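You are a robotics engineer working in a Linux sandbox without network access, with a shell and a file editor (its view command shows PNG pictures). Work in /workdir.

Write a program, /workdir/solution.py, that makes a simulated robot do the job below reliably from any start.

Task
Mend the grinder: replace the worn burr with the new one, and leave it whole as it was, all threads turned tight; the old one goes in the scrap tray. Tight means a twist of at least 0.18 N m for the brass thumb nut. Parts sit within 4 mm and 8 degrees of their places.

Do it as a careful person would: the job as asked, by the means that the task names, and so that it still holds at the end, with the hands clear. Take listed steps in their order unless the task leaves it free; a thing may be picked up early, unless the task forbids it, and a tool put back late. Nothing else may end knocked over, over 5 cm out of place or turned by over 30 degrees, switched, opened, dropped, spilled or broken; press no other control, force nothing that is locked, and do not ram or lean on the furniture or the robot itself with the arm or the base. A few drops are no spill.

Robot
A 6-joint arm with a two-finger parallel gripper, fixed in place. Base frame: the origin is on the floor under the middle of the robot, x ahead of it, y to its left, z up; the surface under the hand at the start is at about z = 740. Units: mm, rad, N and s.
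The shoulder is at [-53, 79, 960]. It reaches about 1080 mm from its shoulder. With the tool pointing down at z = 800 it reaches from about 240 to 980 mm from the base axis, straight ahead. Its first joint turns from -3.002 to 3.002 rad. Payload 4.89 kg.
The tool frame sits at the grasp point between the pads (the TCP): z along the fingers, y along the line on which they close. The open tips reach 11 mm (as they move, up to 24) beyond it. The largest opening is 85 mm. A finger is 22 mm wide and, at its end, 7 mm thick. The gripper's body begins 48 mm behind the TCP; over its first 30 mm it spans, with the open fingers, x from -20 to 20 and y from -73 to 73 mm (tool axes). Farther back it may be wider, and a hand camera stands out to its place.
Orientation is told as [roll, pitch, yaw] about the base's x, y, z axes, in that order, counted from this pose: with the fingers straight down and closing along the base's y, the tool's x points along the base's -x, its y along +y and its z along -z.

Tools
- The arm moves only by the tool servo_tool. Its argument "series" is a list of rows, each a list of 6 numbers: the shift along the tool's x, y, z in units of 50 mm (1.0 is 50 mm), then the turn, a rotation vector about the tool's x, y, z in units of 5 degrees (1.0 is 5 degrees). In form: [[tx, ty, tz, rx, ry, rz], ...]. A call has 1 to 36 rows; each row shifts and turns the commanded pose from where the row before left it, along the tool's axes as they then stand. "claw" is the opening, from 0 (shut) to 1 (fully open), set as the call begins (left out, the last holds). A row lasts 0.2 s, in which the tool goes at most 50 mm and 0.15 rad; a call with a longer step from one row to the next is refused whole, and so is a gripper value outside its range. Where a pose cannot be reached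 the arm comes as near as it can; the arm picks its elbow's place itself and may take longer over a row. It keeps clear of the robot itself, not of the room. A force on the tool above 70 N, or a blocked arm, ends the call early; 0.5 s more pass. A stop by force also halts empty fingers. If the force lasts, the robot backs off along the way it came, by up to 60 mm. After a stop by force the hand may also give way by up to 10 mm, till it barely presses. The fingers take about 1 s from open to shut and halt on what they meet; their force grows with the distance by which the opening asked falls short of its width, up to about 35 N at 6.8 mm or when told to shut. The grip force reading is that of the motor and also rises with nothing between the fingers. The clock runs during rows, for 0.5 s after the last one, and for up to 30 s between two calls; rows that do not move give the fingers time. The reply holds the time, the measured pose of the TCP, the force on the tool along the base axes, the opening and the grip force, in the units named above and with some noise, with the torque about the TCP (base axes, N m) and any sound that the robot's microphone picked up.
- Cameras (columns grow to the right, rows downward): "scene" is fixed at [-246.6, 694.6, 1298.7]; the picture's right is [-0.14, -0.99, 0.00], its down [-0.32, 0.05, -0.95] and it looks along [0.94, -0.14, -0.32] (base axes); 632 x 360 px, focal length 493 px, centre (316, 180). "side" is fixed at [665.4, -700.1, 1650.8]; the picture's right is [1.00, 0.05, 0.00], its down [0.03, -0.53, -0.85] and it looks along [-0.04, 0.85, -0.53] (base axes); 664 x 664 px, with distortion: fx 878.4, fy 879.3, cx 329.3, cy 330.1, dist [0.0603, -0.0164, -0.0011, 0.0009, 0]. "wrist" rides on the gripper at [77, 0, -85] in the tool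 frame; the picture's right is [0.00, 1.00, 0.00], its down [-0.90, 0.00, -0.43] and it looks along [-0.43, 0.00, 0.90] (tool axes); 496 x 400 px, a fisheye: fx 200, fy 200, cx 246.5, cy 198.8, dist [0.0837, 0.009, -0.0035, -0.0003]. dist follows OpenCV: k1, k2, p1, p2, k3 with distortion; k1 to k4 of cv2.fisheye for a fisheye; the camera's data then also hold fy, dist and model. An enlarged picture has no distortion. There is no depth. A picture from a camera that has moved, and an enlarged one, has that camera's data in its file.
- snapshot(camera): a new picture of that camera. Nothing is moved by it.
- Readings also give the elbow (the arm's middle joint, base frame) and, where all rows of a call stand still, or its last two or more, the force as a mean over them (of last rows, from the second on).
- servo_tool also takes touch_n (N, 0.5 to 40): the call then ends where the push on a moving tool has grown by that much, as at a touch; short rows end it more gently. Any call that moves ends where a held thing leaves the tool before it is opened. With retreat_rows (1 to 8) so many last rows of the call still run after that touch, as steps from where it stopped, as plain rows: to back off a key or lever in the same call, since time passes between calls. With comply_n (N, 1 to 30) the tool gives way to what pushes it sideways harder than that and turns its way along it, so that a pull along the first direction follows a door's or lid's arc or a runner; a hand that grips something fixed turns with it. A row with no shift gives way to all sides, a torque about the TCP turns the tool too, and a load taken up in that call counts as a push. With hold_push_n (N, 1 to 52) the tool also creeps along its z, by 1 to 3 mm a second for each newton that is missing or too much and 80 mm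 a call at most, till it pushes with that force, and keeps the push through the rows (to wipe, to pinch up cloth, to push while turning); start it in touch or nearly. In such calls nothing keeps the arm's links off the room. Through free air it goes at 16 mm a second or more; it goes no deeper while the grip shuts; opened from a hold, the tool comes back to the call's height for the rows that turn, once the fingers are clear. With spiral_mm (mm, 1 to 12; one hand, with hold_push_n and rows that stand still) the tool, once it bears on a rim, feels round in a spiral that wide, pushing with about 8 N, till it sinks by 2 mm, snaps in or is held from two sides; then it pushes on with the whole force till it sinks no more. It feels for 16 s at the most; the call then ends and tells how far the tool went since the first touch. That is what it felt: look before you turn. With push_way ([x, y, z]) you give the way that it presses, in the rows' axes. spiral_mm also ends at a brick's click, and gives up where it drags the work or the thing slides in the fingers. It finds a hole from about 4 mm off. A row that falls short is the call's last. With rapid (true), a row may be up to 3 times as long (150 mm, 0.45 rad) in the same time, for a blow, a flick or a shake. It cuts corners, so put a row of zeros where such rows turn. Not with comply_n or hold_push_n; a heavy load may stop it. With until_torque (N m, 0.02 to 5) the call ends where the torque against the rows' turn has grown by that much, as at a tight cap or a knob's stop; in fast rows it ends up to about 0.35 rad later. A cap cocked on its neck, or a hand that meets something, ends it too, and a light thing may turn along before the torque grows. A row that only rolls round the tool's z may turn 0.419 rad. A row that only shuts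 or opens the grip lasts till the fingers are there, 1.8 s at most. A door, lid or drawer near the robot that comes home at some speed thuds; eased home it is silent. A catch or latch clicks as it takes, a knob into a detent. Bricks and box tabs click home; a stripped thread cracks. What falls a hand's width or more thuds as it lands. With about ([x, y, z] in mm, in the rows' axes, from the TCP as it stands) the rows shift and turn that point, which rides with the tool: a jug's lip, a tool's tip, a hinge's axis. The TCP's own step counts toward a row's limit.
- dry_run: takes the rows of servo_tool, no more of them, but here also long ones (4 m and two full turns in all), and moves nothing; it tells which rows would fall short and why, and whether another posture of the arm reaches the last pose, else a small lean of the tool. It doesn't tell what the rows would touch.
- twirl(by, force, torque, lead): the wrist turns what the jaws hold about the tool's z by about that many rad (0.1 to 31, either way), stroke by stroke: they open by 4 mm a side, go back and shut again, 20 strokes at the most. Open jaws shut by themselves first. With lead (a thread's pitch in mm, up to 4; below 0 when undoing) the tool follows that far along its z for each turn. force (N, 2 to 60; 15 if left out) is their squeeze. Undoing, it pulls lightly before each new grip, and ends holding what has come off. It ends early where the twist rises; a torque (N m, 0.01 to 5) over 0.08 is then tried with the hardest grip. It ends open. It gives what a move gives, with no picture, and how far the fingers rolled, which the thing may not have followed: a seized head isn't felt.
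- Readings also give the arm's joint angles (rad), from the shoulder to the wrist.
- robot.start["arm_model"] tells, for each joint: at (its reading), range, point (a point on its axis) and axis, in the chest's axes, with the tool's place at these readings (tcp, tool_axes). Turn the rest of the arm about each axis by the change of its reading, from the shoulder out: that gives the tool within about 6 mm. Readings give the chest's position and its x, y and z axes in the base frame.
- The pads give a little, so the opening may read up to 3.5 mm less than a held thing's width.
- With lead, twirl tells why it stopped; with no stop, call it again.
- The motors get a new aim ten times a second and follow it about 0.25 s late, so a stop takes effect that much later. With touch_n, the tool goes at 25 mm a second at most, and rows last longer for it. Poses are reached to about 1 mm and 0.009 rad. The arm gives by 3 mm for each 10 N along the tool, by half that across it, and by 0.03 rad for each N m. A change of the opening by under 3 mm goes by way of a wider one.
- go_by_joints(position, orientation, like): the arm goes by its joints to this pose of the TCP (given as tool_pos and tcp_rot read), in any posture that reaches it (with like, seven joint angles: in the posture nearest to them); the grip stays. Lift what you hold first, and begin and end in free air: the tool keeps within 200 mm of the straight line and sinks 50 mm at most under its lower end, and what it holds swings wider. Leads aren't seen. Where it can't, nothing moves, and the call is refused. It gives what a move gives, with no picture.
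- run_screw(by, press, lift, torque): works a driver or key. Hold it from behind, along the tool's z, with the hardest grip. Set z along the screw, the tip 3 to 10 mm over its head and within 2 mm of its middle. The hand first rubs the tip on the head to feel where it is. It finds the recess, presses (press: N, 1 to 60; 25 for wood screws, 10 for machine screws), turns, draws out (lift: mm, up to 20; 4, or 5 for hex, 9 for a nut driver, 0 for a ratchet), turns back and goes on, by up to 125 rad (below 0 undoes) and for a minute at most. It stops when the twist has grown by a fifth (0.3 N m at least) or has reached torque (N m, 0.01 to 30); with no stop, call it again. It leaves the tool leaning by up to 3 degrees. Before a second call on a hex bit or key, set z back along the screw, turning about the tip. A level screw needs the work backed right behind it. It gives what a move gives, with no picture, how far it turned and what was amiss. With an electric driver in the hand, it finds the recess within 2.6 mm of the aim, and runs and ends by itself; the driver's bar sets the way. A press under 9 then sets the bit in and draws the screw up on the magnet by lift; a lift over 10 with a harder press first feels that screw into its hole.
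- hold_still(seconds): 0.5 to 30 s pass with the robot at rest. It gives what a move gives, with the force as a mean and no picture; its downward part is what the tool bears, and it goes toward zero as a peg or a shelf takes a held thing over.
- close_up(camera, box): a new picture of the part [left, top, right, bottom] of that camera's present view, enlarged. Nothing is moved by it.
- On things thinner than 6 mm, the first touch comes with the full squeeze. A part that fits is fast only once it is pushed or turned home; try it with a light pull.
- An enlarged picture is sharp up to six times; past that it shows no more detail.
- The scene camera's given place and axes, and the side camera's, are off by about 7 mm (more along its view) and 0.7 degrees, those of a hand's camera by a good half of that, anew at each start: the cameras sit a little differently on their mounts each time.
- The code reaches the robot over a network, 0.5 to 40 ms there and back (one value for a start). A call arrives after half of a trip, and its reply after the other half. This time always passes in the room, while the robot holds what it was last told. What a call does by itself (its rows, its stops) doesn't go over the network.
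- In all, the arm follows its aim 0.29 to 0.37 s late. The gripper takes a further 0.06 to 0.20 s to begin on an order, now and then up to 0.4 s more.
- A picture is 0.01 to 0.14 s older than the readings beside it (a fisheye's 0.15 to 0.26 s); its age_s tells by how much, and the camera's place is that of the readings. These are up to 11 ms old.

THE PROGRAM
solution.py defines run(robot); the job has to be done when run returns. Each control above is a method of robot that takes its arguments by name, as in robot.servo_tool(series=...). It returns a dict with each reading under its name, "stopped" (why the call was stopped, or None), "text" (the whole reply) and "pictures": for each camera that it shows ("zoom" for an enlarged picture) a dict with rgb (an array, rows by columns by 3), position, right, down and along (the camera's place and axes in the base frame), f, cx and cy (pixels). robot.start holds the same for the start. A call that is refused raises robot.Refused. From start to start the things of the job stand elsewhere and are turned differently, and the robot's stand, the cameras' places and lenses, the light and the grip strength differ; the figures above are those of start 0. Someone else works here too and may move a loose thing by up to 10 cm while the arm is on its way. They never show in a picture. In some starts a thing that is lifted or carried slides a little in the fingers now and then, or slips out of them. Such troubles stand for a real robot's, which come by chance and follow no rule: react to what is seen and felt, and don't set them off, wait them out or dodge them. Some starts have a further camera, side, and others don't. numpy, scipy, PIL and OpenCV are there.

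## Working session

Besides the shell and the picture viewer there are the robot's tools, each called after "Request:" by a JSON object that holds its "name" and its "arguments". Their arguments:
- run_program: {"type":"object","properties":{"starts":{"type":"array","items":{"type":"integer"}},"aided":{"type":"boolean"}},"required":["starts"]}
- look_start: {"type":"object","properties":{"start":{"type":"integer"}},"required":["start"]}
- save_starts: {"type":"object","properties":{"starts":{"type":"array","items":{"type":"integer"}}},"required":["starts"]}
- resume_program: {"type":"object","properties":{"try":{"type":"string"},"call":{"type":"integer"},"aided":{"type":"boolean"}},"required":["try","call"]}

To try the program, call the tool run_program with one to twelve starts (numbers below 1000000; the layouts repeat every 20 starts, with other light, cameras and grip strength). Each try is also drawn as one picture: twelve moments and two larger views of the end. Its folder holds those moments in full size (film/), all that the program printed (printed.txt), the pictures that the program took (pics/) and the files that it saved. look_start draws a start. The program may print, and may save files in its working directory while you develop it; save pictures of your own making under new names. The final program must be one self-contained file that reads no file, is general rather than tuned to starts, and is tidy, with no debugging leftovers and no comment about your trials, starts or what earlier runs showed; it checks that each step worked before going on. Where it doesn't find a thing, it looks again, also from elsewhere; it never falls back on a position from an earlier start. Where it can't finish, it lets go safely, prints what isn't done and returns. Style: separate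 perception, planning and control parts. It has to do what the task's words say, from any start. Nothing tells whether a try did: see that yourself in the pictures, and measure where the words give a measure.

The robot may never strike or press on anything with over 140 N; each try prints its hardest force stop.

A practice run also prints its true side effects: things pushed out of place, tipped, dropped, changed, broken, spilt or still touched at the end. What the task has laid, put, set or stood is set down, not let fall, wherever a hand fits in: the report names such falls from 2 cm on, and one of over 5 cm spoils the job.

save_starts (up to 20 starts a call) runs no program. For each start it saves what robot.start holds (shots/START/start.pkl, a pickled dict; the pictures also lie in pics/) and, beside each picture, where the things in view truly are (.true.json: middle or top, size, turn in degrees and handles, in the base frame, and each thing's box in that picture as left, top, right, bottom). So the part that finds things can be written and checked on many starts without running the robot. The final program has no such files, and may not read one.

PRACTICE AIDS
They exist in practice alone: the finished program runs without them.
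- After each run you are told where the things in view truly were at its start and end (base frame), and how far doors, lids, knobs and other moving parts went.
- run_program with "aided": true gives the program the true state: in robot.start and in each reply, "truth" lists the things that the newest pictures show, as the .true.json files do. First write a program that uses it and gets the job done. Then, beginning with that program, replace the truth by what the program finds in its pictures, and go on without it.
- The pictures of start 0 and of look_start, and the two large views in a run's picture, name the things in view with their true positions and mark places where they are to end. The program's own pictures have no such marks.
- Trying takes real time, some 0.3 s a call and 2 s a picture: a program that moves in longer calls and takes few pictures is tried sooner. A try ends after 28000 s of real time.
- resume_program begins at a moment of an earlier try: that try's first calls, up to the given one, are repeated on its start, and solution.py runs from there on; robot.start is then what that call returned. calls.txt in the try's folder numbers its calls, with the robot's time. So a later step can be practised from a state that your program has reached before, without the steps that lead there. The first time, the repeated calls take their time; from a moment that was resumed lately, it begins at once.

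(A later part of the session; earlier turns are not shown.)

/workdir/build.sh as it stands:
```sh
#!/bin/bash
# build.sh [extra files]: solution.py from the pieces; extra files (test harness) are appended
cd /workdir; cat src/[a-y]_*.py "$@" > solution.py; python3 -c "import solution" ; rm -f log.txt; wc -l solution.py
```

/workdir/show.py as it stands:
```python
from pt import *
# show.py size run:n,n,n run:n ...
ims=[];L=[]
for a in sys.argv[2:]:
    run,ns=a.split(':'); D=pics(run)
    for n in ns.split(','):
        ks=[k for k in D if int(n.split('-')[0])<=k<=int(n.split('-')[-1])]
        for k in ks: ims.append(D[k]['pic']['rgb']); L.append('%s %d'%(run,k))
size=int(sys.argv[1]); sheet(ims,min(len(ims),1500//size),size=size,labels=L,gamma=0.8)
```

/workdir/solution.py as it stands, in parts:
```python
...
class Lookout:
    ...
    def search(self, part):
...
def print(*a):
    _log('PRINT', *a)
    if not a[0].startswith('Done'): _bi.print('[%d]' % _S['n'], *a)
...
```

```bash
cd /workdir && cat src/f_planning.py
```

```text
# =============================================================================
# Planning
# =============================================================================

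TIP_MARGIN, HAND_MARGIN, TRAVEL_MARGIN = 0.5, 6.0, 12.0
LINK_RADIUS = 50.0
ELBOW_CORNER = (20, -70)  # behind and to the right of this, the elbow meets the robot's own body
PITCHES = np.radians(np.arange(-55, 60, 5))


def reaching(point, yaw=0.0, lean=0.0):
    """Tool axes with the fingers down, leaning away from the base; yaw 0 has the camera nearest it."""
    return turn(UP * bearing(point)) @ turn(-EY * lean) @ turn(UP * yaw) @ TOOL_DOWN


@lru_cache(maxsize=None)
def hand_points(width):
    """Points of the hand in the tool's frame, and the room that each needs."""
    blocks = hand_blocks(Pose(), width) + [Block(Pose(), *CAMERA_BLOCK)]
    tips = np.vstack([block.points(4) for block in blocks[:2]] + [block.points(8) for block in blocks[2:4]])
    rest = np.vstack([block.points(20) for block in blocks[4:]])
    return np.vstack([tips, rest]), np.r_[np.full(len(tips), TIP_MARGIN), np.full(len(rest), HAND_MARGIN)]


def arch(heights):
    """The lowest curve with no dips that passes over these heights."""
    heights = np.array(heights, float)
    for start in range(len(heights) - 2):
        slopes = (heights[start + 1:] - heights[start]) / np.arange(1, len(heights) - start)
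        heights[start + 1] = heights[start] + slopes.max()
    return heights


def hug(heights):
    """A smooth curve over these heights that comes down steeply beside the high ones."""
    places = np.arange(len(heights))
    return (heights - 15 * (np.hypot(places - places[:, None], 4) - 4)).max(1)


@dataclass
class Grip:
    """How a part sits in the hand."""
    part: Part
    hold: Hold
    pose: Pose              # of the part, in the tool's frame
    drawback: float = 0.0   # how much less safe it is than a deep grip in the middle of the pads

    @property
    def widths(self):
        return self.hold.width, self.hold.opening

    def tool(self, pose):
        """Where the tool is when the part is at that pose."""
        return pose @ self.pose.inverse()


def grip_by(part, hold, spin, lean=0.0, slide=0.0, aside=0.0, depth=0.0):
    """The grip that leans about the line of closing, with the hold that far aside and behind the fingertips."""
    R = turn(spin * (EX if hold.endwise else UP)) @ turn(EY * lean) @ TOOL_DOWN
    ahead = depth - 7 * hold.endwise - tip_reach(hold.width)
    tool = Pose(UP * (hold.height + slide) + R @ (aside, -hold.offset, ahead), R)
    return Grip(part, hold, tool.inverse(), depth and 14 / depth + 0.03 * aside ** 2 + 0.3 * abs(slide))


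def top_grips(part):
    return [grip_by(part, part.top_hold, spin) for spin in circle(part.facets)]


@lru_cache(maxsize=None)
def approaches(part, hold, lean):
    """The (slide, aside, depth) by which a leaning hand gets at a hold without meeting the rest of the part."""
    coming = np.vstack([hand_points(hold.opening)[0] - UP * back for back in (0, 10, 25)])

    def clear(way):
        solid = part.solid(grip_by(part, hold, np.pi / 2, lean, *way).pose)
        return solid.distance(hand_points(hold.width)[0]).min() > -1.5 and solid.distance(coming).min() > 1
    return list(filter(clear, product({-hold.leeway, 0, hold.leeway}, span(8, 4), (2.5, 5, 8))))


def other_grips(scene, part, pose):
    """For each direction from which the part can be gripped as it lies, the grip that suits its surroundings."""
    for hold, lean in product(part.holds, circle(36)):
        tips = np.vstack([block.points(4) for block in hand_blocks(Pose(), hold.opening)[:2]])
        for spin in (-np.pi / 2, np.pi / 2) if hold.endwise else bearing(UP @ pose.R) + circle(24):
            from_above = grip_by(part, hold, spin, lean).tool(pose).axis[2] < -0.45
            if from_above and not part.tabs_hinder(hold, spin) and approaches(part, hold, lean):
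                grips = [grip_by(part, hold, spin, lean, *way) for way in approaches(part, hold, lean)]
                room = scene.room(np.array([grip.tool(pose).apply(tips) for grip in grips]), part).min(1)
                under = np.maximum([-grip.pose.local(tips)[:, 2].min() for grip in grips], 0)
                costs = np.array([grip.drawback for grip in grips]) + 0.3 * under + tightness(room - TIP_MARGIN)
                yield grips[costs.argmin()]


def tightness(spare):
    return np.where(spare < 0, np.inf, 8 / (1 + np.abs(spare)))


def seat_goals(scene, grip):
    """The goals (see Planner.delivery) that fit a part to the grinder: turned as it was, or to sit the same."""
    seat, period = scene.seat(grip.part), grip.part.period
    if period:
        yield 0.0, [seat]
    yield 0.0, [seat.spun(by) for by in circle(round(2 * np.pi / period) if period else 24)]


def rest_goals(places, tilt, grip):
    """The goals that leave a part at that tilt on one of the places (see Planner.places)."""
    part, options = grip.part, []
    for pitch in PITCHES:
        R = turn(EY * pitch) @ TOOL_DOWN @ grip.pose.R
        off = abs(angle(R[:, 2], UP) - tilt)
        if off < (part.lean if np.sin(tilt) < 0.1 else np.radians(12)):
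            options.append((20 * pitch ** 2 + 200 * off ** 2, pitch, turn(-UP * bearing(R[:, 2])) @ R))
    for strain, pitch, R in sorted(options, key=lambda option: option[0])[:5]:
        for (spot, ways), gap in product(places, (0, 4, 8, 12) if abs(pitch) > 0.2 else (0,)):
            yield strain, [part.resting(turn(UP * way) @ R, spot + UP * gap) for way in ways]


def tray_goals(scene, tilt, grip):
    """The goals that leave a part in the tray, in its middle or nearer the robot."""
    toward = unit(scene.tray.local(UP * scene.level)) * (34, 22, 0)
    spots = [scene.tray.apply(share * toward + UP * TRAY_FLOOR) for share in (0, 0.6, 1)]
    return rest_goals([(spot, circle(12)) for spot in spots], tilt, grip)


class Kinematics:
    """The arm's joints, from the robot's own model of them."""

    def __init__(self, start):
        model = start['arm_model']
        chest = Pose(start['chest position'], np.transpose(start['chest axes']))
        real = np.linalg.norm(model['axis'], axis=1) > 0.5
        self.points = chest.apply(model['point'])[real]
        self.axes = (model['axis'] @ chest.R.T)[real]
        self.home = np.array(model['at'])[real]
        self.low, self.high = np.array(model['range'])[real].T
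        self.tool = chest @ Pose(model['tcp'], np.transpose(model['tool_axes']))

    def chain(self, angles):
        """A point and the axis of each joint, and the tool's pose."""
        moved, points, axes = Pose(), [], []
        for point, axis, change in zip(self.points, self.axes, angles - self.home):
            points.append(moved.apply(point))
            axes.append(moved.R @ axis)
            moved = moved @ Pose().turned(turn(axis * change), point)
        return np.array(points), np.array(axes), moved @ self.tool

    def angles(self, goal, near):
        """The joint angles of a tool pose in the posture near those given; None if out of range."""
        angles = near.copy()
        for _ in range(25):
            points, axes, tool = self.chain(angles)
            error = np.r_[(goal.p - tool.p) / 500, turn_between(tool.R, goal.R)]
            if np.abs(error).max() < 1e-3:
                angles[-1] = wrap(angles[-1])
                in_range = ((angles > self.low + 0.2) & (angles < self.high - 0.2)).all()
                return angles if in_range and (points[2, :2] > ELBOW_CORNER).any() else None
            slopes = np.c_[np.cross(axes, tool.p - points) / 500, axes]
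            step = np.linalg.solve(slopes @ slopes.T + 1e-4 * np.eye(6), slopes @ error)
            angles += step / max(1, 2 * np.abs(step).max())
        return None

    def links(self, angles):
        """Points along the middle of the arm, from the elbow to the wrist."""
        points, axes, _ = self.chain(angles)
        corners = [*points[2:5], points[4] + axes[4] * ((points[5] - points[4]) @ axes[4])]
        return np.vstack([np.linspace(a, b, 8) for a, b in zip(corners, corners[1:])])


class Planner:
    """Chooses grips, places, viewpoints and routes that are in reach and clear of the scene."""

    def __init__(self, scene, kinematics):
        self.scene, self.kinematics = scene, kinematics

    def posture(self, tool):
        near = self.kinematics.home.copy()
        near[0] += wrap(bearing(tool.p) - bearing(self.kinematics.tool.p))
        return self.kinematics.angles(tool, near)

    def within_reach(self, tool):
        """The tool pose, moved away from the robot if the elbow needs that."""
        options = (tool.shifted(unit(tool.p * FLAT) * out) for out in range(0, 300, 20))
        return next((option for option in options if self.posture(option) is not None), tool)

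    def cost(self, tool, widths, but=None, rise=0.0, give=0.0):
        """How crowded and twisted a tool pose is, as are the ways up and back from it; infinite if impossible.

        give is how much higher the tool may stop, where it goes down by touch.
        """
        scene = self.scene
        points, margins = map(np.concatenate, zip(*map(hand_points, widths)))
        points, margins = tool.apply(points) + UP * give, margins + scene.berth
        spare, over_table = 20.0, (points[:, 2] - margins).min() - scene.level
        for away in (0, rise / 2 * UP, -rise / 4 * tool.axis) if rise else (0,):
            spare = min(spare, (scene.distance(points + away, but) - margins).min()) if over_table > 0 else -1
            if spare < 0:
                return np.inf
        angles = self.posture(tool)
        if angles is None or (rise and self.kinematics.angles(tool.shifted(UP * rise), angles) is None):
            return np.inf
        spare = min(spare, scene.room(self.kinematics.links(angles), but).min() - LINK_RADIUS - HAND_MARGIN)
        return 20 - spare + tightness(min(spare, over_table)) + 3 * abs(angles[-1]) + 20 * angle(tool.axis, -UP) ** 2

    def delivery(self, grip, goals):
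        """The tool pose that puts a held part at a goal, or None.

        goals(grip) gives groups of equally good poses of the part, each with its strain, the least first.
        """
        for _, group in goals(grip):
            tools = [grip.tool(goal) for goal in group]
            costs = [self.cost(tool, grip.widths, grip.part, 60, 2) for tool in tools]
            if np.isfinite(min(costs)):
                return tools[np.argmin(costs)]
        return None

    def pickup(self, part, grips, choices):
        """The best grip for the first of these goals that the part can be brought to: (tool, hold, goals) or None."""
        pose = self.scene.poses[part]
        if self.scene.on_axis(part, pose) and pose.tilt < 0.12:
            pose = Pose.level(pose.p, pose.yaw)
        options = [(self.cost(grip.tool(pose), grip.widths, part, 60) + grip.drawback, grip) for grip in grips]
        for goals in choices:
            totals = [(cost + next(goals(grip), [np.inf])[0], grip) for cost, grip in options if np.isfinite(cost)]
            for total, grip in sorted(totals, key=lambda option: option[0])[:30]:
                if np.isfinite(total) and self.delivery(grip, goals):
                    return grip.tool(pose), grip.hold, goals
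        return None

    def places(self, part, near, tilt):
        """Spots to leave a part on at that tilt, each with the directions in which it may then point."""
        lean = 0.8 if np.sin(tilt) > 0.1 else 0.0
        places = [(spot, [way for way in circle(12) if self._can_return(part, spot, way, lean)])
                  for spot in self._free_spots(part, near)]
        return [(spot, ways) for spot, ways in places if ways]

    def _can_return(self, part, spot, way, lean):
        """Whether the hand can come down on a spot, leaning from that direction as it must to stand a part up."""
        axes = [turn(UP * way) @ turn(EY * lean) @ turn(UP * yaw) @ TOOL_DOWN for yaw in (0, np.pi)]
        tools = [Pose(spot + UP * 22 - 15 * R[:, 2], R) for R in axes]
        return any(np.isfinite(self.cost(tool, (FULL_OPENING,), part, 60)) for tool in tools)

    def _free_spots(self, part, near):
        """A few well separated spots with room round them on the bare table, near a point but not at it."""
        scene = self.scene
        cells = scene.table.cells(4)
        room = np.min([self.scene.distance(cells + UP * z, part) for z in (5, 45)], axis=0)
        if part is not NEW_BURR and NEW_BURR in scene.poses:
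            room = np.minimum(room, apart(cells, scene.poses[NEW_BURR].p) - 60)
        cells = cells[(room > part.radius + 65) & (scene.table.to_clutter(cells) > part.radius + 20)
                      & (scene.table.to_edge(cells) > part.radius + 100) & (np.abs(apart(cells, 0) - 640) < 220)]
        spots = []
        for cell in cells[np.argsort(apart(cells, near) + 150 * scene.past_spout(cells))]:
            if len(spots) < 6 and all(apart(cell, spot) > 120 for spot in [near, *spots]):
                spots.append(at_height(cell, scene.level))
        return spots

    def vantage(self, point, distance, slant, asides=(0,), yaws=(0, -0.8, 0.8, -1.6, 1.6)):
        """Tool poses, shifted aside from one another, whose camera sees the point from about that far.

        The line of sight leans by slant from the tool's z toward the fingers.
        """
        sight = np.array([-np.sin(slant), 0, np.cos(slant)])
        for farther, lean, yaw in product((0, 30, 80, 150, 230), (0, 0.2, 0.4, 0.6), yaws):
            R, target = reaching(point, yaw, lean), CAMERA_PLACE + (distance + farther) * sight
            tools = [Pose(point - R @ (target + EY * aside), R) for aside in asides]
            if all(self.sees(tool, point) and self.cost(tool, (FULL_OPENING,)) < 16 + 20 * lean ** 2 for tool in tools):
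                return tools
        raise Setback('there is no place to look from')

    def sees(self, tool, point):
        return not any(block.crossed(point, tool.apply(CAMERA_PLACE)) for block in self.scene.screens())

    def route(self, start, goal, outline, laden):
        """Poses that take the outline (points in the tool's frame) from over start to over goal.

        The empty hand goes in an arch. A laden one keeps low, so that a part that slips does not fall far.
        """
        curve, headroom = (hug, 45) if laden else (arch, 60)
        if apart(start.p, goal.p) < 80:
            headroom = TRAVEL_MARGIN
        options = []
        for bulge in (0, 60, 120, 200):
            poses = self._over(self._between(start, goal, bulge), outline, curve, headroom)
            options.append((sum(self.posture(pose) is None for pose in poses[1:-1:2]), poses))
            if options[-1][0] == 0:
                break
        return min(options, key=lambda option: option[0])[1]

    def _between(self, start, goal, bulge):
        """Poses from start to goal that bulge away from the robot, and turn the way the wrist can."""
        ends = self.posture(start), self.posture(goal)
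        count = 2 + int(max(apart(start.p, goal.p) / 10, np.linalg.norm(turn_between(start.R, goal.R)) / 0.1))
        poses = [start.toward(goal, share) for share in np.linspace(0, 1, count)]
        if ends[0] is not None and ends[1] is not None and abs(ends[0][-1] - ends[1][-1]) > 1.5:
            shares = np.linspace(0, 1, max(count, 30))
            poses = [Pose(start.toward(goal, share).p, self.kinematics.chain(angles)[2].R)
                     for share, angles in zip(shares, np.linspace(*ends, len(shares)))]
            poses[0], poses[-1] = start, goal
        bulges = min(bulge, apart(start.p, goal.p) / 2) * np.sin(np.linspace(0, np.pi, len(poses)))
        return [pose.shifted(unit(pose.p * FLAT) * out) for pose, out in zip(poses, bulges)]

    def _over(self, poses, outline, curve, headroom):
        """The poses, set on the lowest curve on which the outline and the wrist are clear of everything."""
        scene = self.scene
        heights = np.array([pose.p[2] for pose in poses])
        swept = np.array([pose.apply(outline) for pose in poses])
        wrists = np.array([self._wrist(pose) for pose in poses])
        least = heights + scene.level + max(headroom, scene.berth) - swept[..., 2].min(1)
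        least[[0, -1]] = np.maximum(least, heights)[[0, -1]]
        while True:
            lifts = curve(least) - heights
            rise = lifts[:, None, None] * UP
            room = np.minimum(scene.distance(swept + rise).min(1), scene.distance(wrists + rise).min(1) - LINK_RADIUS)
            short = TRAVEL_MARGIN + scene.berth - room
            if short.max() <= 0:
                return [pose.shifted(UP * lift) for pose, lift in zip(poses, lifts)]
            least = np.where(short > 0, heights + lifts + np.maximum(short, 3), least)

    def _wrist(self, tool):
        angles = self.posture(tool)
        return np.tile(tool.apply(UP * -250), (16, 1)) if angles is None else self.kinematics.links(angles)[8:]
```

```bash
cd /workdir && rm -rf src_v11 && cp -r src src_v11 && ./build.sh && cp solution.py final_v11.py && awk 'length>120' solution.py | wc -l && python3 - <<'EOF'
import ast,re,collections
s=open('solution.py').read(); t=ast.parse(s)
words=collections.Counter(re.findall(r'[A-Za-z_]\w*',s))
names=set()
for n in ast.walk(t):
    if isinstance(n,(ast.FunctionDef,ast.ClassDef)): names.add(n.name)
    elif isinstance(n,ast.Name) and isinstance(n.ctx,ast.Store): names.add(n.id)
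    elif isinstance(n,ast.Attribute) and isinstance(n.ctx,ast.Store): names.add(n.attr)
    elif isinstance(n,ast.alias): names.add(n.asname or n.name)
    elif isinstance(n,ast.arg): names.add(n.arg)
print('used once:',[n for n in names if words[n]<2])
print([l for l in s.split('\n') if re.search(r'truth|open\(|pickle|debug|harness|start \d|run \d|TODO',l)])
exec(compile(s,'solution.py','exec'),{})
EOF
python3 show.py 370 041_start297:60-62,75-77,331,347-349,362-364
```

```text
2026 solution.py
0
used once: ['__matmul__']
[]
```

View /tmp/m.png

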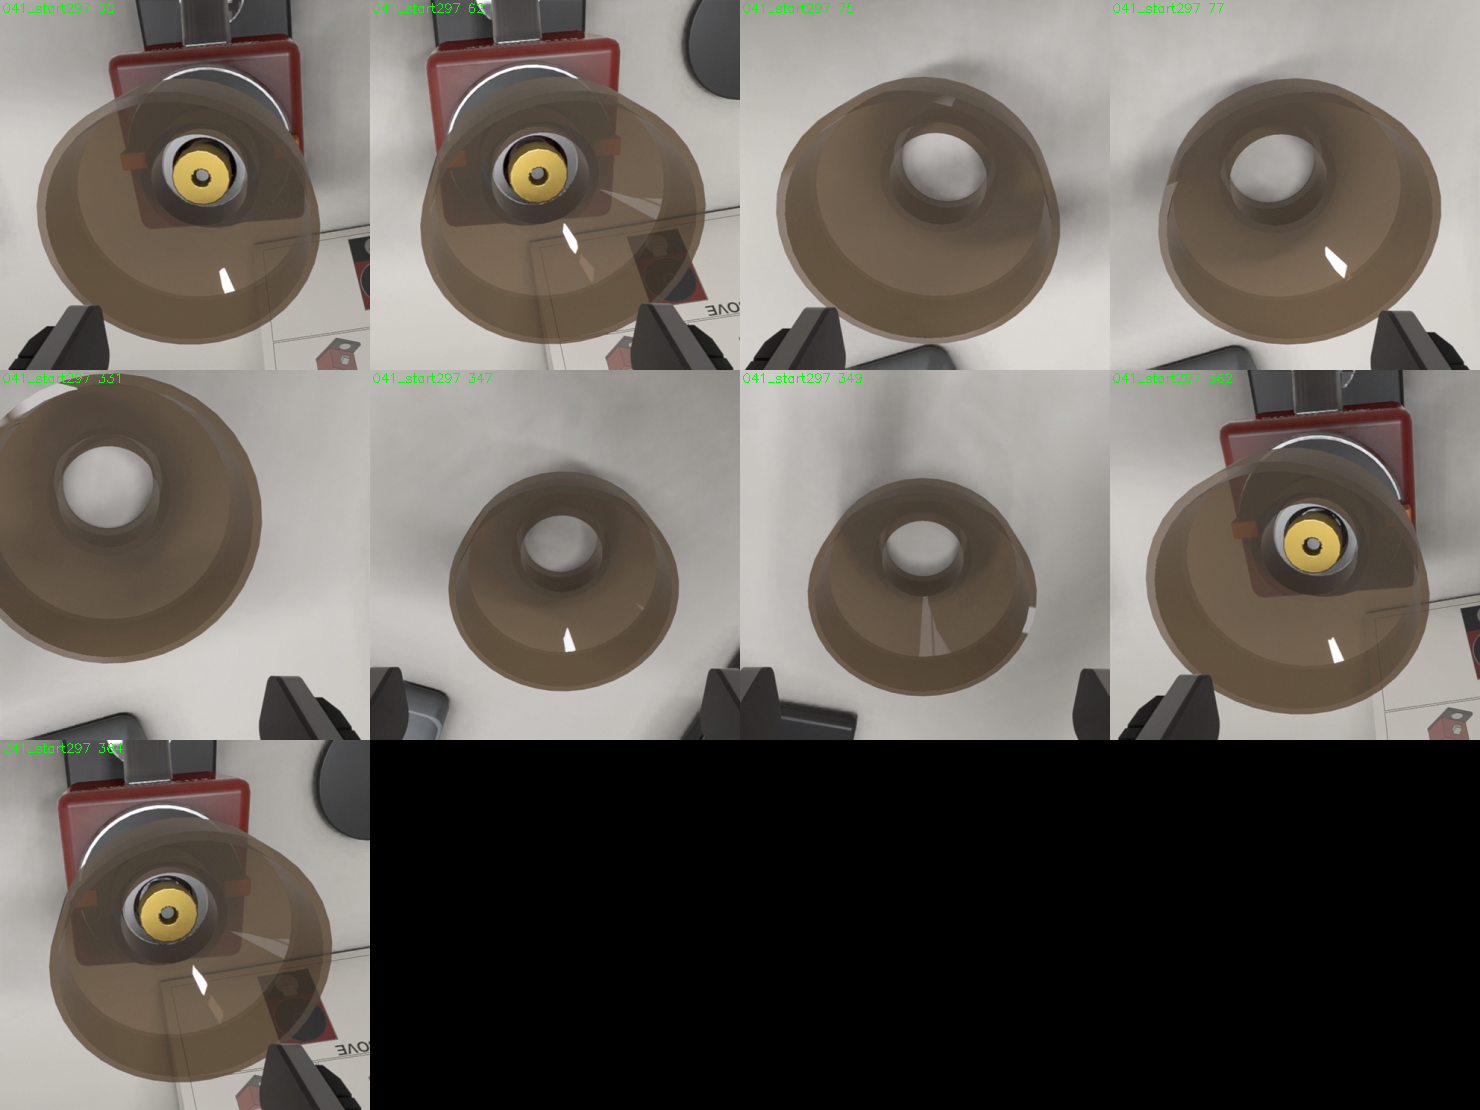

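Request:
{"name": "run_program", "arguments": {"starts": [1049,1051,1052,1053,1055,1057,1058,1059,1060,1061,1062,1063]}}

```text
start 1049: the program ran to its end; ended at 1060 s after 370 calls; force stops 0; side effects: none; picture: runs/042_start1049/film.png
truly, at the start (base frame, mm): new burr middle [331.0, 313.0, 752.0], turned 107.0 degrees; ring carrier middle [548.0, 456.0, 874.0], turned -45.0 degrees; hopper gasket middle [548.0, 456.0, 874.0], turned -45.0 degrees; grinder hopper middle [548.0, 456.0, 922.0], turned -45.0 degrees; grinder lid middle [548.0, 456.0, 972.0], turned -45.0 degrees; scrap tray top [803.0, 286.0, 744.0], turned -45.0 degrees; coffee grinder middle [527.0, 435.0, 821.0], turned -45.0 degrees
truly, at the end (base frame, mm): new burr middle [549.0, 456.0, 867.0], turned 105.0 degrees; ring carrier middle [549.0, 456.0, 874.0], turned -46.0 degrees; hopper gasket middle [549.0, 456.0, 874.0], turned -46.0 degrees; grinder hopper middle [548.0, 456.0, 922.0], turned -46.0 degrees; grinder lid middle [549.0, 456.0, 972.0], turned -45.0 degrees; worn burr middle [800.0, 284.0, 756.0], turned -73.0 degrees; scrap tray top [803.0, 286.0, 744.0], turned -45.0 degrees; coffee grinder middle [527.0, 435.0, 821.0], turned -45.0 degrees
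Done: look the table over.
Done: take off the lid.
Done: take off the hopper.
Done: take off the ring carrier.
Done: take off the thumb nut.
Done: take off the auger.
Done: put the worn burr in the scrap tray.
Done: fit the new burr.
Done: fit the auger.
Done: fit the thumb nut.
Done: fit the ring carrier.
Done: fit the gasket.
Done: fit the hopper.
Done: fit the lid.

start 1051: the program ran to its end; ended at 1016 s after 353 calls; force stops 0; side effects: none; picture: runs/042_start1051/film.png
truly, at the start (base frame, mm): new burr middle [302.0, 560.0, 752.0], turned 135.0 degrees; ring carrier middle [583.0, 491.0, 874.0], turned -45.0 degrees; hopper gasket middle [583.0, 491.0, 874.0], turned -45.0 degrees; grinder hopper middle [583.0, 491.0, 922.0], turned -45.0 degrees; grinder lid middle [583.0, 491.0, 972.0], turned -45.0 degrees; scrap tray top [838.0, 322.0, 744.0], turned -45.0 degrees
truly, at the end (base frame, mm): new burr middle [584.0, 492.0, 867.0], turned 103.0 degrees; ring carrier middle [583.0, 492.0, 874.0], turned -46.0 degrees; hopper gasket middle [583.0, 492.0, 874.0], turned -46.0 degrees; grinder hopper middle [584.0, 492.0, 922.0], turned -46.0 degrees; grinder lid middle [584.0, 492.0, 972.0], turned -46.0 degrees; worn burr middle [836.0, 320.0, 756.0], turned -46.0 degrees; scrap tray top [838.0, 322.0, 744.0], turned -45.0 degrees
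Done: look the table over.
Done: take off the lid.
Done: take off the hopper.
Done: take off the ring carrier.
Done: take off the thumb nut.
Done: take off the auger.
Done: put the worn burr in the scrap tray.
Done: fit the new burr.
Done: fit the auger.
Done: fit the thumb nut.
Done: fit the ring carrier.
Done: fit the gasket.
Done: fit the hopper.
Done: fit the lid.

start 1052: the program ran to its end; ended at 1035 s after 368 calls; force stops 0; side effects: none; picture: runs/042_start1052/film.png
truly, at the start (base frame, mm): new burr middle [619.0, 589.0, 752.0], turned 97.0 degrees; ring carrier middle [548.0, 456.0, 874.0], turned -45.0 degrees; hopper gasket middle [548.0, 456.0, 874.0], turned -45.0 degrees; grinder hopper middle [548.0, 456.0, 922.0], turned -45.0 degrees; grinder lid middle [548.0, 456.0, 972.0], turned -45.0 degrees; scrap tray top [803.0, 287.0, 744.0], turned -45.0 degrees
truly, at the end (base frame, mm): new burr middle [549.0, 456.0, 867.0], turned 22.0 degrees; ring carrier middle [548.0, 456.0, 874.0], turned -45.0 degrees; hopper gasket middle [548.0, 456.0, 874.0], turned -45.0 degrees; grinder hopper middle [547.0, 456.0, 922.0], turned -46.0 degrees; grinder lid middle [547.0, 455.0, 972.0], turned -45.0 degrees; worn burr middle [800.0, 285.0, 756.0], turned -65.0 degrees; scrap tray top [803.0, 287.0, 744.0], turned -45.0 degrees; coffee grinder middle [527.0, 435.0, 821.0], turned -45.0 degrees
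Done: look the table over.
Done: take off the lid.
Done: take off the hopper.
Done: take off the ring carrier.
Done: take off the thumb nut.
Done: take off the auger.
Done: put the worn burr in the scrap tray.
Done: fit the new burr.
Done: fit the auger.
Done: fit the thumb nut.
Done: fit the ring carrier.
Done: fit the gasket.
Done: fit the hopper.
Done: fit the lid.

start 1053: the program ran to its end; ended at 1353 s after 489 calls; force stops 0; side effects: none; picture: runs/042_start1053/film.png
truly, at the start (base frame, mm): new burr middle [742.0, 546.0, 752.0], turned 80.0 degrees; ring carrier middle [654.0, 421.0, 874.0], turned -45.0 degrees; hopper gasket middle [654.0, 421.0, 874.0], turned -45.0 degrees; grinder hopper middle [654.0, 421.0, 922.0], turned -45.0 degrees; grinder lid middle [654.0, 421.0, 972.0], turned -45.0 degrees; scrap tray top [909.0, 251.0, 744.0], turned -45.0 degrees
truly, at the end (base frame, mm): ring carrier middle [655.0, 421.0, 874.0], turned -46.0 degrees; hopper gasket middle [654.0, 422.0, 874.0], turned -48.0 degrees; grinder hopper middle [654.0, 420.0, 922.0], turned -40.0 degrees; grinder lid middle [654.0, 421.0, 972.0], turned -46.0 degrees; worn burr middle [908.0, 250.0, 759.0], turned -74.0 degrees; scrap tray top [909.0, 251.0, 744.0], turned -45.0 degrees
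Done: look the table over.
Done: take off the lid.
Done: take off the hopper.
Done: take off the ring carrier.
Done: take off the thumb nut.
Done: take off the auger.
Trying again: the part slipped out of the fingers.
Done: put the worn burr in the scrap tray.
Done: fit the new burr.
Done: fit the auger.
Done: fit the thumb nut.
Trying again: the part slipped out of the fingers.
Done: fit the ring carrier.
Done: fit the gasket.
Done: fit the hopper.
Done: fit the lid.

start 1055: the program ran to its end; ended at 1006 s after 352 calls; force stops 0; side effects: none; picture: runs/042_start1055/film.png
truly, at the start (base frame, mm): new burr middle [449.0, 296.0, 752.0], turned -35.0 degrees; ring carrier middle [619.0, 385.0, 874.0], turned -45.0 degrees; hopper gasket middle [619.0, 385.0, 874.0], turned -45.0 degrees; grinder hopper middle [619.0, 385.0, 922.0], turned -45.0 degrees; grinder lid middle [619.0, 385.0, 972.0], turned -45.0 degrees; scrap tray top [873.0, 216.0, 744.0], turned -45.0 degrees
truly, at the end (base frame, mm): new burr middle [619.0, 385.0, 867.0], turned -20.0 degrees; ring carrier middle [619.0, 385.0, 874.0], turned -44.0 degrees; hopper gasket middle [619.0, 385.0, 874.0], turned -45.0 degrees; grinder hopper middle [619.0, 385.0, 922.0], turned -46.0 degrees; grinder lid middle [618.0, 386.0, 972.0], turned -45.0 degrees; worn burr middle [874.0, 215.0, 756.0], turned -72.0 degrees; scrap tray top [873.0, 216.0, 744.0], turned -45.0 degrees
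Done: look the table over.
Done: take off the lid.
Done: take off the hopper.
Done: take off the ring carrier.
Done: take off the thumb nut.
Done: take off the auger.
Done: put the worn burr in the scrap tray.
Done: fit the new burr.
Done: fit the auger.
Done: fit the thumb nut.
Done: fit the ring carrier.
Done: fit the gasket.
Done: fit the hopper.
Done: fit the lid.

start 1057: the program ran to its end; ended at 1389 s after 512 calls; force stops 0; side effects: none; picture: runs/042_start1057/film.png
truly, at the start (base frame, mm): new burr middle [292.0, 436.0, 752.0], turned -58.0 degrees; ring carrier middle [583.0, 491.0, 874.0], turned -45.0 degrees; hopper gasket middle [583.0, 491.0, 874.0], turned -45.0 degrees; grinder hopper middle [583.0, 491.0, 922.0], turned -45.0 degrees; grinder lid middle [583.0, 491.0, 972.0], turned -45.0 degrees; scrap tray top [838.0, 322.0, 744.0], turned -45.0 degrees
truly, at the end (base frame, mm): new burr middle [584.0, 494.0, 867.0], turned -97.0 degrees; ring carrier middle [583.0, 493.0, 874.0], turned -44.0 degrees; hopper gasket middle [583.0, 493.0, 874.0], turned -44.0 degrees; grinder hopper middle [583.0, 494.0, 922.0], turned -47.0 degrees; grinder lid middle [582.0, 494.0, 972.0], turned -45.0 degrees; worn burr middle [839.0, 322.0, 756.0], turned -70.0 degrees; scrap tray top [838.0, 322.0, 744.0], turned -45.0 degrees
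Done: look the table over.
Done: take off the lid.
Trying again: the part slipped out of the fingers.
Done: take off the hopper.
Done: take off the ring carrier.
Done: take off the thumb nut.
Done: take off the auger.
Done: put the worn burr in the scrap tray.
Trying again: the part slipped out of the fingers.
Done: fit the new burr.
Done: fit the auger.
Trying again: the part slipped out of the fingers.
Done: fit the thumb nut.
Done: fit the ring carrier.
Done: fit the gasket.
Done: fit the hopper.
Done: fit the lid.

start 1058: the program ran to its end; ended at 1052 s after 371 calls; force stops 0; side effects: none; picture: runs/042_start1058/film.png
truly, at the start (base frame, mm): new burr middle [625.0, 288.0, 752.0], turned -140.0 degrees; ring carrier middle [660.0, -15.0, 874.0], turned -90.0 degrees; hopper gasket middle [660.0, -15.0, 874.0], turned -90.0 degrees; grinder hopper middle [660.0, -15.0, 922.0], turned -90.0 degrees; grinder lid middle [660.0, -15.0, 972.0], turned -90.0 degrees; scrap tray top [720.0, -315.0, 744.0], turned -90.0 degrees
truly, at the end (base frame, mm): new burr middle [659.0, -15.0, 867.0], turned -170.0 degrees; ring carrier middle [660.0, -15.0, 874.0], turned -90.0 degrees; hopper gasket middle [660.0, -15.0, 874.0], turned -90.0 degrees; grinder hopper middle [660.0, -16.0, 922.0], turned -84.0 degrees; grinder lid middle [660.0, -16.0, 972.0], turned -91.0 degrees; worn burr middle [720.0, -316.0, 756.0], turned -118.0 degrees; scrap tray top [720.0, -315.0, 744.0], turned -90.0 degrees; coffee grinder middle [631.0, -15.0, 821.0], turned -90.0 degrees
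Done: look the table over.
Done: take off the lid.
Done: take off the hopper.
Done: take off the ring carrier.
Done: take off the thumb nut.
Done: take off the auger.
Done: put the worn burr in the scrap tray.
Done: fit the new burr.
Done: fit the auger.
Done: fit the thumb nut.
Done: fit the ring carrier.
Done: fit the gasket.
Done: fit the hopper.
Done: fit the lid.

start 1059: the program ran to its end; ended at 1057 s after 374 calls; force stops 0; side effects: none; picture: runs/042_start1059/film.png
truly, at the start (base frame, mm): new burr middle [516.0, 502.0, 752.0], turned -21.0 degrees; ring carrier middle [619.0, 456.0, 874.0], turned -45.0 degrees; hopper gasket middle [619.0, 456.0, 874.0], turned -45.0 degrees; grinder hopper middle [619.0, 456.0, 922.0], turned -45.0 degrees; grinder lid middle [619.0, 456.0, 972.0], turned -45.0 degrees; scrap tray top [873.0, 286.0, 744.0], turned -45.0 degrees; coffee grinder middle [598.0, 435.0, 821.0], turned -45.0 degrees
truly, at the end (base frame, mm): new burr middle [619.0, 456.0, 867.0], turned -12.0 degrees; ring carrier middle [618.0, 455.0, 874.0], turned -44.0 degrees; hopper gasket middle [618.0, 456.0, 874.0], turned -43.0 degrees; grinder hopper middle [618.0, 455.0, 922.0], turned -41.0 degrees; grinder lid middle [619.0, 456.0, 972.0], turned -45.0 degrees; worn burr middle [872.0, 286.0, 756.0], turned -68.0 degrees; scrap tray top [873.0, 286.0, 744.0], turned -45.0 degrees
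Done: look the table over.
Done: take off the lid.
Done: take off the hopper.
Done: take off the ring carrier.
Done: take off the thumb nut.
Done: take off the auger.
Done: put the worn burr in the scrap tray.
Done: fit the new burr.
Done: fit the auger.
Done: fit the thumb nut.
Done: fit the ring carrier.
Done: fit the gasket.
Done: fit the hopper.
Done: fit the lid.

start 1060: the program ran to its end; ended at 1102 s after 383 calls; force stops 0; side effects: none; picture: runs/042_start1060/film.png
truly, at the start (base frame, mm): new burr middle [573.0, 485.0, 752.0], turned -158.0 degrees; ring carrier middle [689.0, 456.0, 874.0], turned -45.0 degrees; hopper gasket middle [689.0, 456.0, 874.0], turned -45.0 degrees; grinder hopper middle [689.0, 456.0, 922.0], turned -45.0 degrees; grinder lid middle [689.0, 456.0, 972.0], turned -45.0 degrees; scrap tray top [944.0, 287.0, 744.0], turned -45.0 degrees
truly, at the end (base frame, mm): new burr middle [689.0, 457.0, 867.0], turned -144.0 degrees; ring carrier middle [689.0, 456.0, 874.0], turned -45.0 degrees; hopper gasket middle [689.0, 456.0, 874.0], turned -45.0 degrees; grinder hopper middle [689.0, 457.0, 922.0], turned -44.0 degrees; grinder lid middle [689.0, 456.0, 972.0], turned -45.0 degrees; worn burr middle [920.0, 285.0, 756.0], turned -31.0 degrees; scrap tray top [944.0, 287.0, 744.0], turned -45.0 degrees
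Done: look the table over.
Done: take off the lid.
Done: take off the hopper.
Done: take off the ring carrier.
Done: take off the thumb nut.
Done: take off the auger.
Done: put the worn burr in the scrap tray.
Done: fit the new burr.
Done: fit the auger.
Done: fit the thumb nut.
Done: fit the ring carrier.
Done: fit the gasket.
Done: fit the hopper.
Done: fit the lid.

start 1061: the program ran to its end; ended at 1112 s after 370 calls; force stops 0; side effects: none; picture: runs/042_start1061/film.png
truly, at the start (base frame, mm): new burr middle [403.0, 489.0, 752.0], turned -35.0 degrees; ring carrier middle [583.0, 421.0, 874.0], turned -45.0 degrees; hopper gasket middle [583.0, 421.0, 874.0], turned -45.0 degrees; grinder hopper middle [583.0, 421.0, 922.0], turned -45.0 degrees; grinder lid middle [583.0, 421.0, 972.0], turned -45.0 degrees; scrap tray top [838.0, 251.0, 744.0], turned -45.0 degrees
truly, at the end (base frame, mm): new burr middle [583.0, 421.0, 867.0], turned -50.0 degrees; ring carrier middle [583.0, 420.0, 874.0], turned -45.0 degrees; hopper gasket middle [583.0, 419.0, 874.0], turned -44.0 degrees; grinder hopper middle [582.0, 420.0, 922.0], turned -42.0 degrees; grinder lid middle [583.0, 420.0, 972.0], turned -45.0 degrees; worn burr middle [838.0, 251.0, 756.0], turned -71.0 degrees; scrap tray top [838.0, 251.0, 744.0], turned -45.0 degrees
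Done: look the table over.
Done: take off the lid.
Done: take off the hopper.
Done: take off the ring carrier.
Done: take off the thumb nut.
Done: take off the auger.
Done: put the worn burr in the scrap tray.
Done: fit the new burr.
Done: fit the auger.
Done: fit the thumb nut.
Done: fit the ring carrier.
Done: fit the gasket.
Done: fit the hopper.
Done: fit the lid.

start 1062: the program ran to its end; ended at 1046 s after 378 calls; force stops 0; side effects: none; picture: runs/042_start1062/film.png
truly, at the start (base frame, mm): new burr middle [770.0, 105.0, 752.0], turned 81.0 degrees; ring carrier middle [660.0, -15.0, 874.0], turned -90.0 degrees; hopper gasket middle [660.0, -15.0, 874.0], turned -90.0 degrees; grinder hopper middle [660.0, -15.0, 922.0], turned -90.0 degrees; grinder lid middle [660.0, -15.0, 972.0], turned -90.0 degrees; scrap tray top [720.0, -315.0, 744.0], turned -90.0 degrees
truly, at the end (base frame, mm): new burr middle [660.0, -16.0, 867.0], turned 67.0 degrees; ring carrier middle [661.0, -15.0, 874.0], turned -91.0 degrees; hopper gasket middle [661.0, -15.0, 874.0], turned -91.0 degrees; grinder hopper middle [661.0, -15.0, 922.0], turned -85.0 degrees; grinder lid middle [660.0, -16.0, 972.0], turned -95.0 degrees; worn burr middle [720.0, -315.0, 756.0], turned -104.0 degrees; scrap tray top [720.0, -315.0, 744.0], turned -90.0 degrees; coffee grinder middle [631.0, -15.0, 821.0], turned -90.0 degrees
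Done: look the table over.
Done: take off the lid.
Done: take off the hopper.
Done: take off the ring carrier.
Done: take off the thumb nut.
Done: take off the auger.
Done: put the worn burr in the scrap tray.
Done: fit the new burr.
Done: fit the auger.
Done: fit the thumb nut.
Done: fit the ring carrier.
Done: fit the gasket.
Done: fit the hopper.
Trying again: the part slipped out of the fingers.
Done: fit the lid.

start 1063: the program ran to its end; ended at 1255 s after 443 calls; force stops 0; side effects: none; picture: runs/042_start1063/film.png
truly, at the start (base frame, mm): new burr middle [594.0, 451.0, 752.0], turned 86.0 degrees; ring carrier middle [654.0, 350.0, 874.0], turned -45.0 degrees; hopper gasket middle [654.0, 350.0, 874.0], turned -45.0 degrees; grinder hopper middle [654.0, 350.0, 922.0], turned -45.0 degrees; grinder lid middle [654.0, 350.0, 972.0], turned -45.0 degrees; scrap tray top [909.0, 180.0, 744.0], turned -45.0 degrees
truly, at the end (base frame, mm): new burr middle [654.0, 350.0, 867.0], turned 131.0 degrees; ring carrier middle [654.0, 351.0, 874.0], turned -46.0 degrees; hopper gasket middle [654.0, 352.0, 874.0], turned -44.0 degrees; grinder hopper middle [655.0, 351.0, 922.0], turned -44.0 degrees; grinder lid middle [655.0, 350.0, 972.0], turned -46.0 degrees; worn burr middle [907.0, 180.0, 756.0], turned -59.0 degrees; scrap tray top [909.0, 180.0, 744.0], turned -45.0 degrees
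Done: look the table over.
Done: take off the lid.
Done: take off the hopper.
Trying again: the part slipped out of the fingers.
Done: take off the ring carrier.
Done: take off the thumb nut.
Done: take off the auger.
Done: put the worn burr in the scrap tray.
Done: fit the new burr.
Done: fit the auger.
Done: fit the thumb nut.
Trying again: the part slipped out of the fingers.
Done: fit the ring carrier.
Done: fit the gasket.
Done: fit the hopper.
Done: fit the lid.
```

```bash
cd /workdir; cmp solution.py final_v11.py && for d in runs/042_*; do cmp -s $d/solution.py solution.py && echo -n "same "; done; echo; for d in runs/042_*; do echo "$d: $(grep -c twirl $d/calls.txt) twirls; $(grep twirl $d/calls.txt | tail -1 | cut -c1-260)"; done; ls runs/042_start1053/film; ls runs/042_start1053/pics | grep png | tr '\n' ' ' | cut -c1-3000; grep -n -i "left the\|slip" runs/042_start1053/calls.txt | cut -c1-200
```

```text
same same same same same same same same same same same same 
runs/042_start1049: 4 twirls; 302 925.4 s twirl
runs/042_start1051: 4 twirls; 285 884.0 s twirl
runs/042_start1052: 4 twirls; 300 903.0 s twirl
runs/042_start1053: 5 twirls; 378 1102.0 s twirl
runs/042_start1055: 4 twirls; 284 875.5 s twirl
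runs/042_start1057: 4 twirls; 444 1259.6 s twirl
runs/042_start1058: 4 twirls; 303 923.1 s twirl
runs/042_start1059: 4 twirls; 306 928.8 s twirl
runs/042_start1060: 4 twirls; 315 967.3 s twirl
runs/042_start1061: 5 twirls; 302 977.3 s twirl
runs/042_start1062: 4 twirls; 284 859.9 s twirl
runs/042_start1063: 4 twirls; 351 1065.5 s twirl
00_0s.png
01_38s.png
02_80s.png
03_114s.png
04_165s.png
05_237s.png
06_441s.png
07_615s.png
08_855s.png
09_1016s.png
10_1203s.png
11_1353s.png
000_scene.png 000_side.png 000_wrist.png 001_scene.png 003_wrist.png 006_zoom.png 008_zoom.png 011_zoom.png 013_zoom.png 015_zoom.png 018_zoom.png 020_zoom.png 023_zoom.png 025_zoom.png 028_wrist.png 030_wrist.png 033_wrist.png 036_zoom.png 039_zoom.png 042_zoom.png 045_zoom.png 048_zoom.png 051_zoom.png 053_zoom.png 063_zoom.png 070_zoom.png 072_zoom.png 075_zoom.png 077_zoom.png 086_zoom.png 095_zoom.png 097_zoom.png 099_zoom.png 101_zoom.png 110_zoom.png 117_zoom.png 119_zoom.png 122_zoom.png 124_zoom.png 141_zoom.png 143_zoom.png 160_zoom.png 162_zoom.png 177_zoom.png 179_zoom.png 193_zoom.png 195_zoom.png 209_zoom.png 211_zoom.png 222_zoom.png 228_zoom.png 230_zoom.png 233_zoom.png 235_zoom.png 242_zoom.png 249_zoom.png 251_zoom.png 253_zoom.png 255_zoom.png 267_zoom.png 269_zoom.png 271_zoom.png 273_zoom.png 275_zoom.png 279_zoom.png 281_zoom.png 283_zoom.png 285_zoom.png 287_zoom.png 289_zoom.png 291_zoom.png 294_zoom.png 301_zoom.png 308_zoom.png 310_zoom.png 313_zoom.png 315_zoom.png 323_zoom.png 325_zoom.png 332_zoom.png 334_zoom.png 336_zoom.png 338_zoom.png 340_zoom.png 342_zoom.png 344_zoom.png 346_zoom.png 348_zoom.png 350_zoom.png 352_zoom.png 360_zoom.png 366_zoom.png 368_zoom.png 370_zoom.png 372_zoom.png 380_zoom.png 389_zoom.png 391_zoom.png 393_zoom.png 395_zoom.png 403_zoom.png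 413_zoom.png 415_zoom.png 431_zoom.png 433_zoom.png 435_zoom.png 437_zoom.png 448_zoom.png 450_zoom.png 452_zoom.png 454_zoom.png 457_zoom.png 459_zoom.png 461_zoom.png 463_zoom.png 465_zoom.png 467_zoom.png 470_zoom.png 472_zoom.png 474_zoom.png 476_zoom.png 478_zoom.png 480_zoom.png 482_zoom.png 489_zoom.png 495_zoom.png 498_zoom.png 500_zoom.png 502_zoom.png 504_zoom.png 506_zoom.png 513_zoom.png 519_zoom.png 521_zoom.png 523_zoom.png 525_zoom.png 533_zoom.png 539_zoom.png 541_zoom.png 
```

View /workdir/runs/042_start1053/film.png

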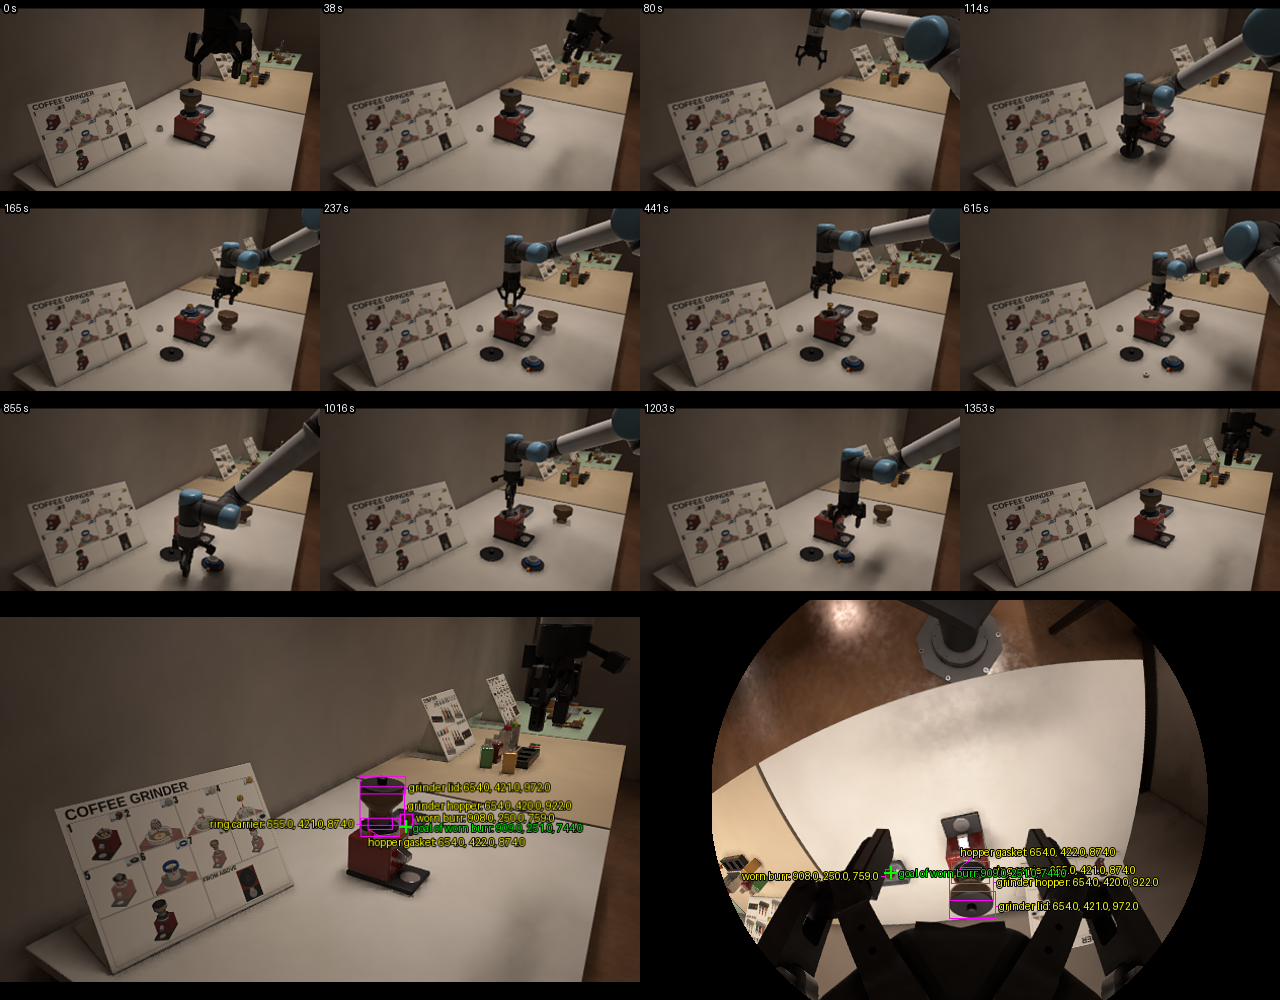

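```bash
cd /workdir && sed -n 372,384p runs/042_start1053/calls.txt; python3 - <<'EOF'
import glob,re,os,cv2,numpy as np
def tile(f,l,s=300):
    im=cv2.resize(cv2.imread(f),(s,s)); cv2.putText(im,l,(4,16),0,0.5,(0,255,0),1); return im
T=[]
for d in sorted(glob.glob('runs/042_*')):
    calls=[l.split() for l in open(d+'/calls.txt') if re.match(r'\s*\d+ ',l)]
    last=max(i for i,c in enumerate(calls) if 'twirl' in c)
    k=sum('close_up' in c for c in calls[:last])
    zs=sorted(glob.glob(d+'/pics/*_zoom.png'))
    T.append(tile(zs[k+1],d[-4:]+' after tightening'))
d='runs/042_start1053/pics/'
T+=[tile(d+'%03d_zoom.png'%n,'1053 pic %d'%n) for n in (273,291,301,310,315,350,368,372)]
cv2.imwrite('/tmp/m.png',np.vstack([np.hstack(T[i:i+5]) for i in range(0,20,5)]))
EOF
```

```text
372 945.5 s servo_tool
373 947.0 s servo_tool
374 948.5 s servo_tool
375 949.7 s servo_tool
376 1016.0 s twirl
377 1080.6 s twirl
378 1102.0 s twirl
379 1103.4 s servo_tool
380 1105.2 s servo_tool
381 1107.4 s servo_tool
382 1107.5 s close_up
383 1109.6 s servo_tool
384 1109.6 s close_up
```

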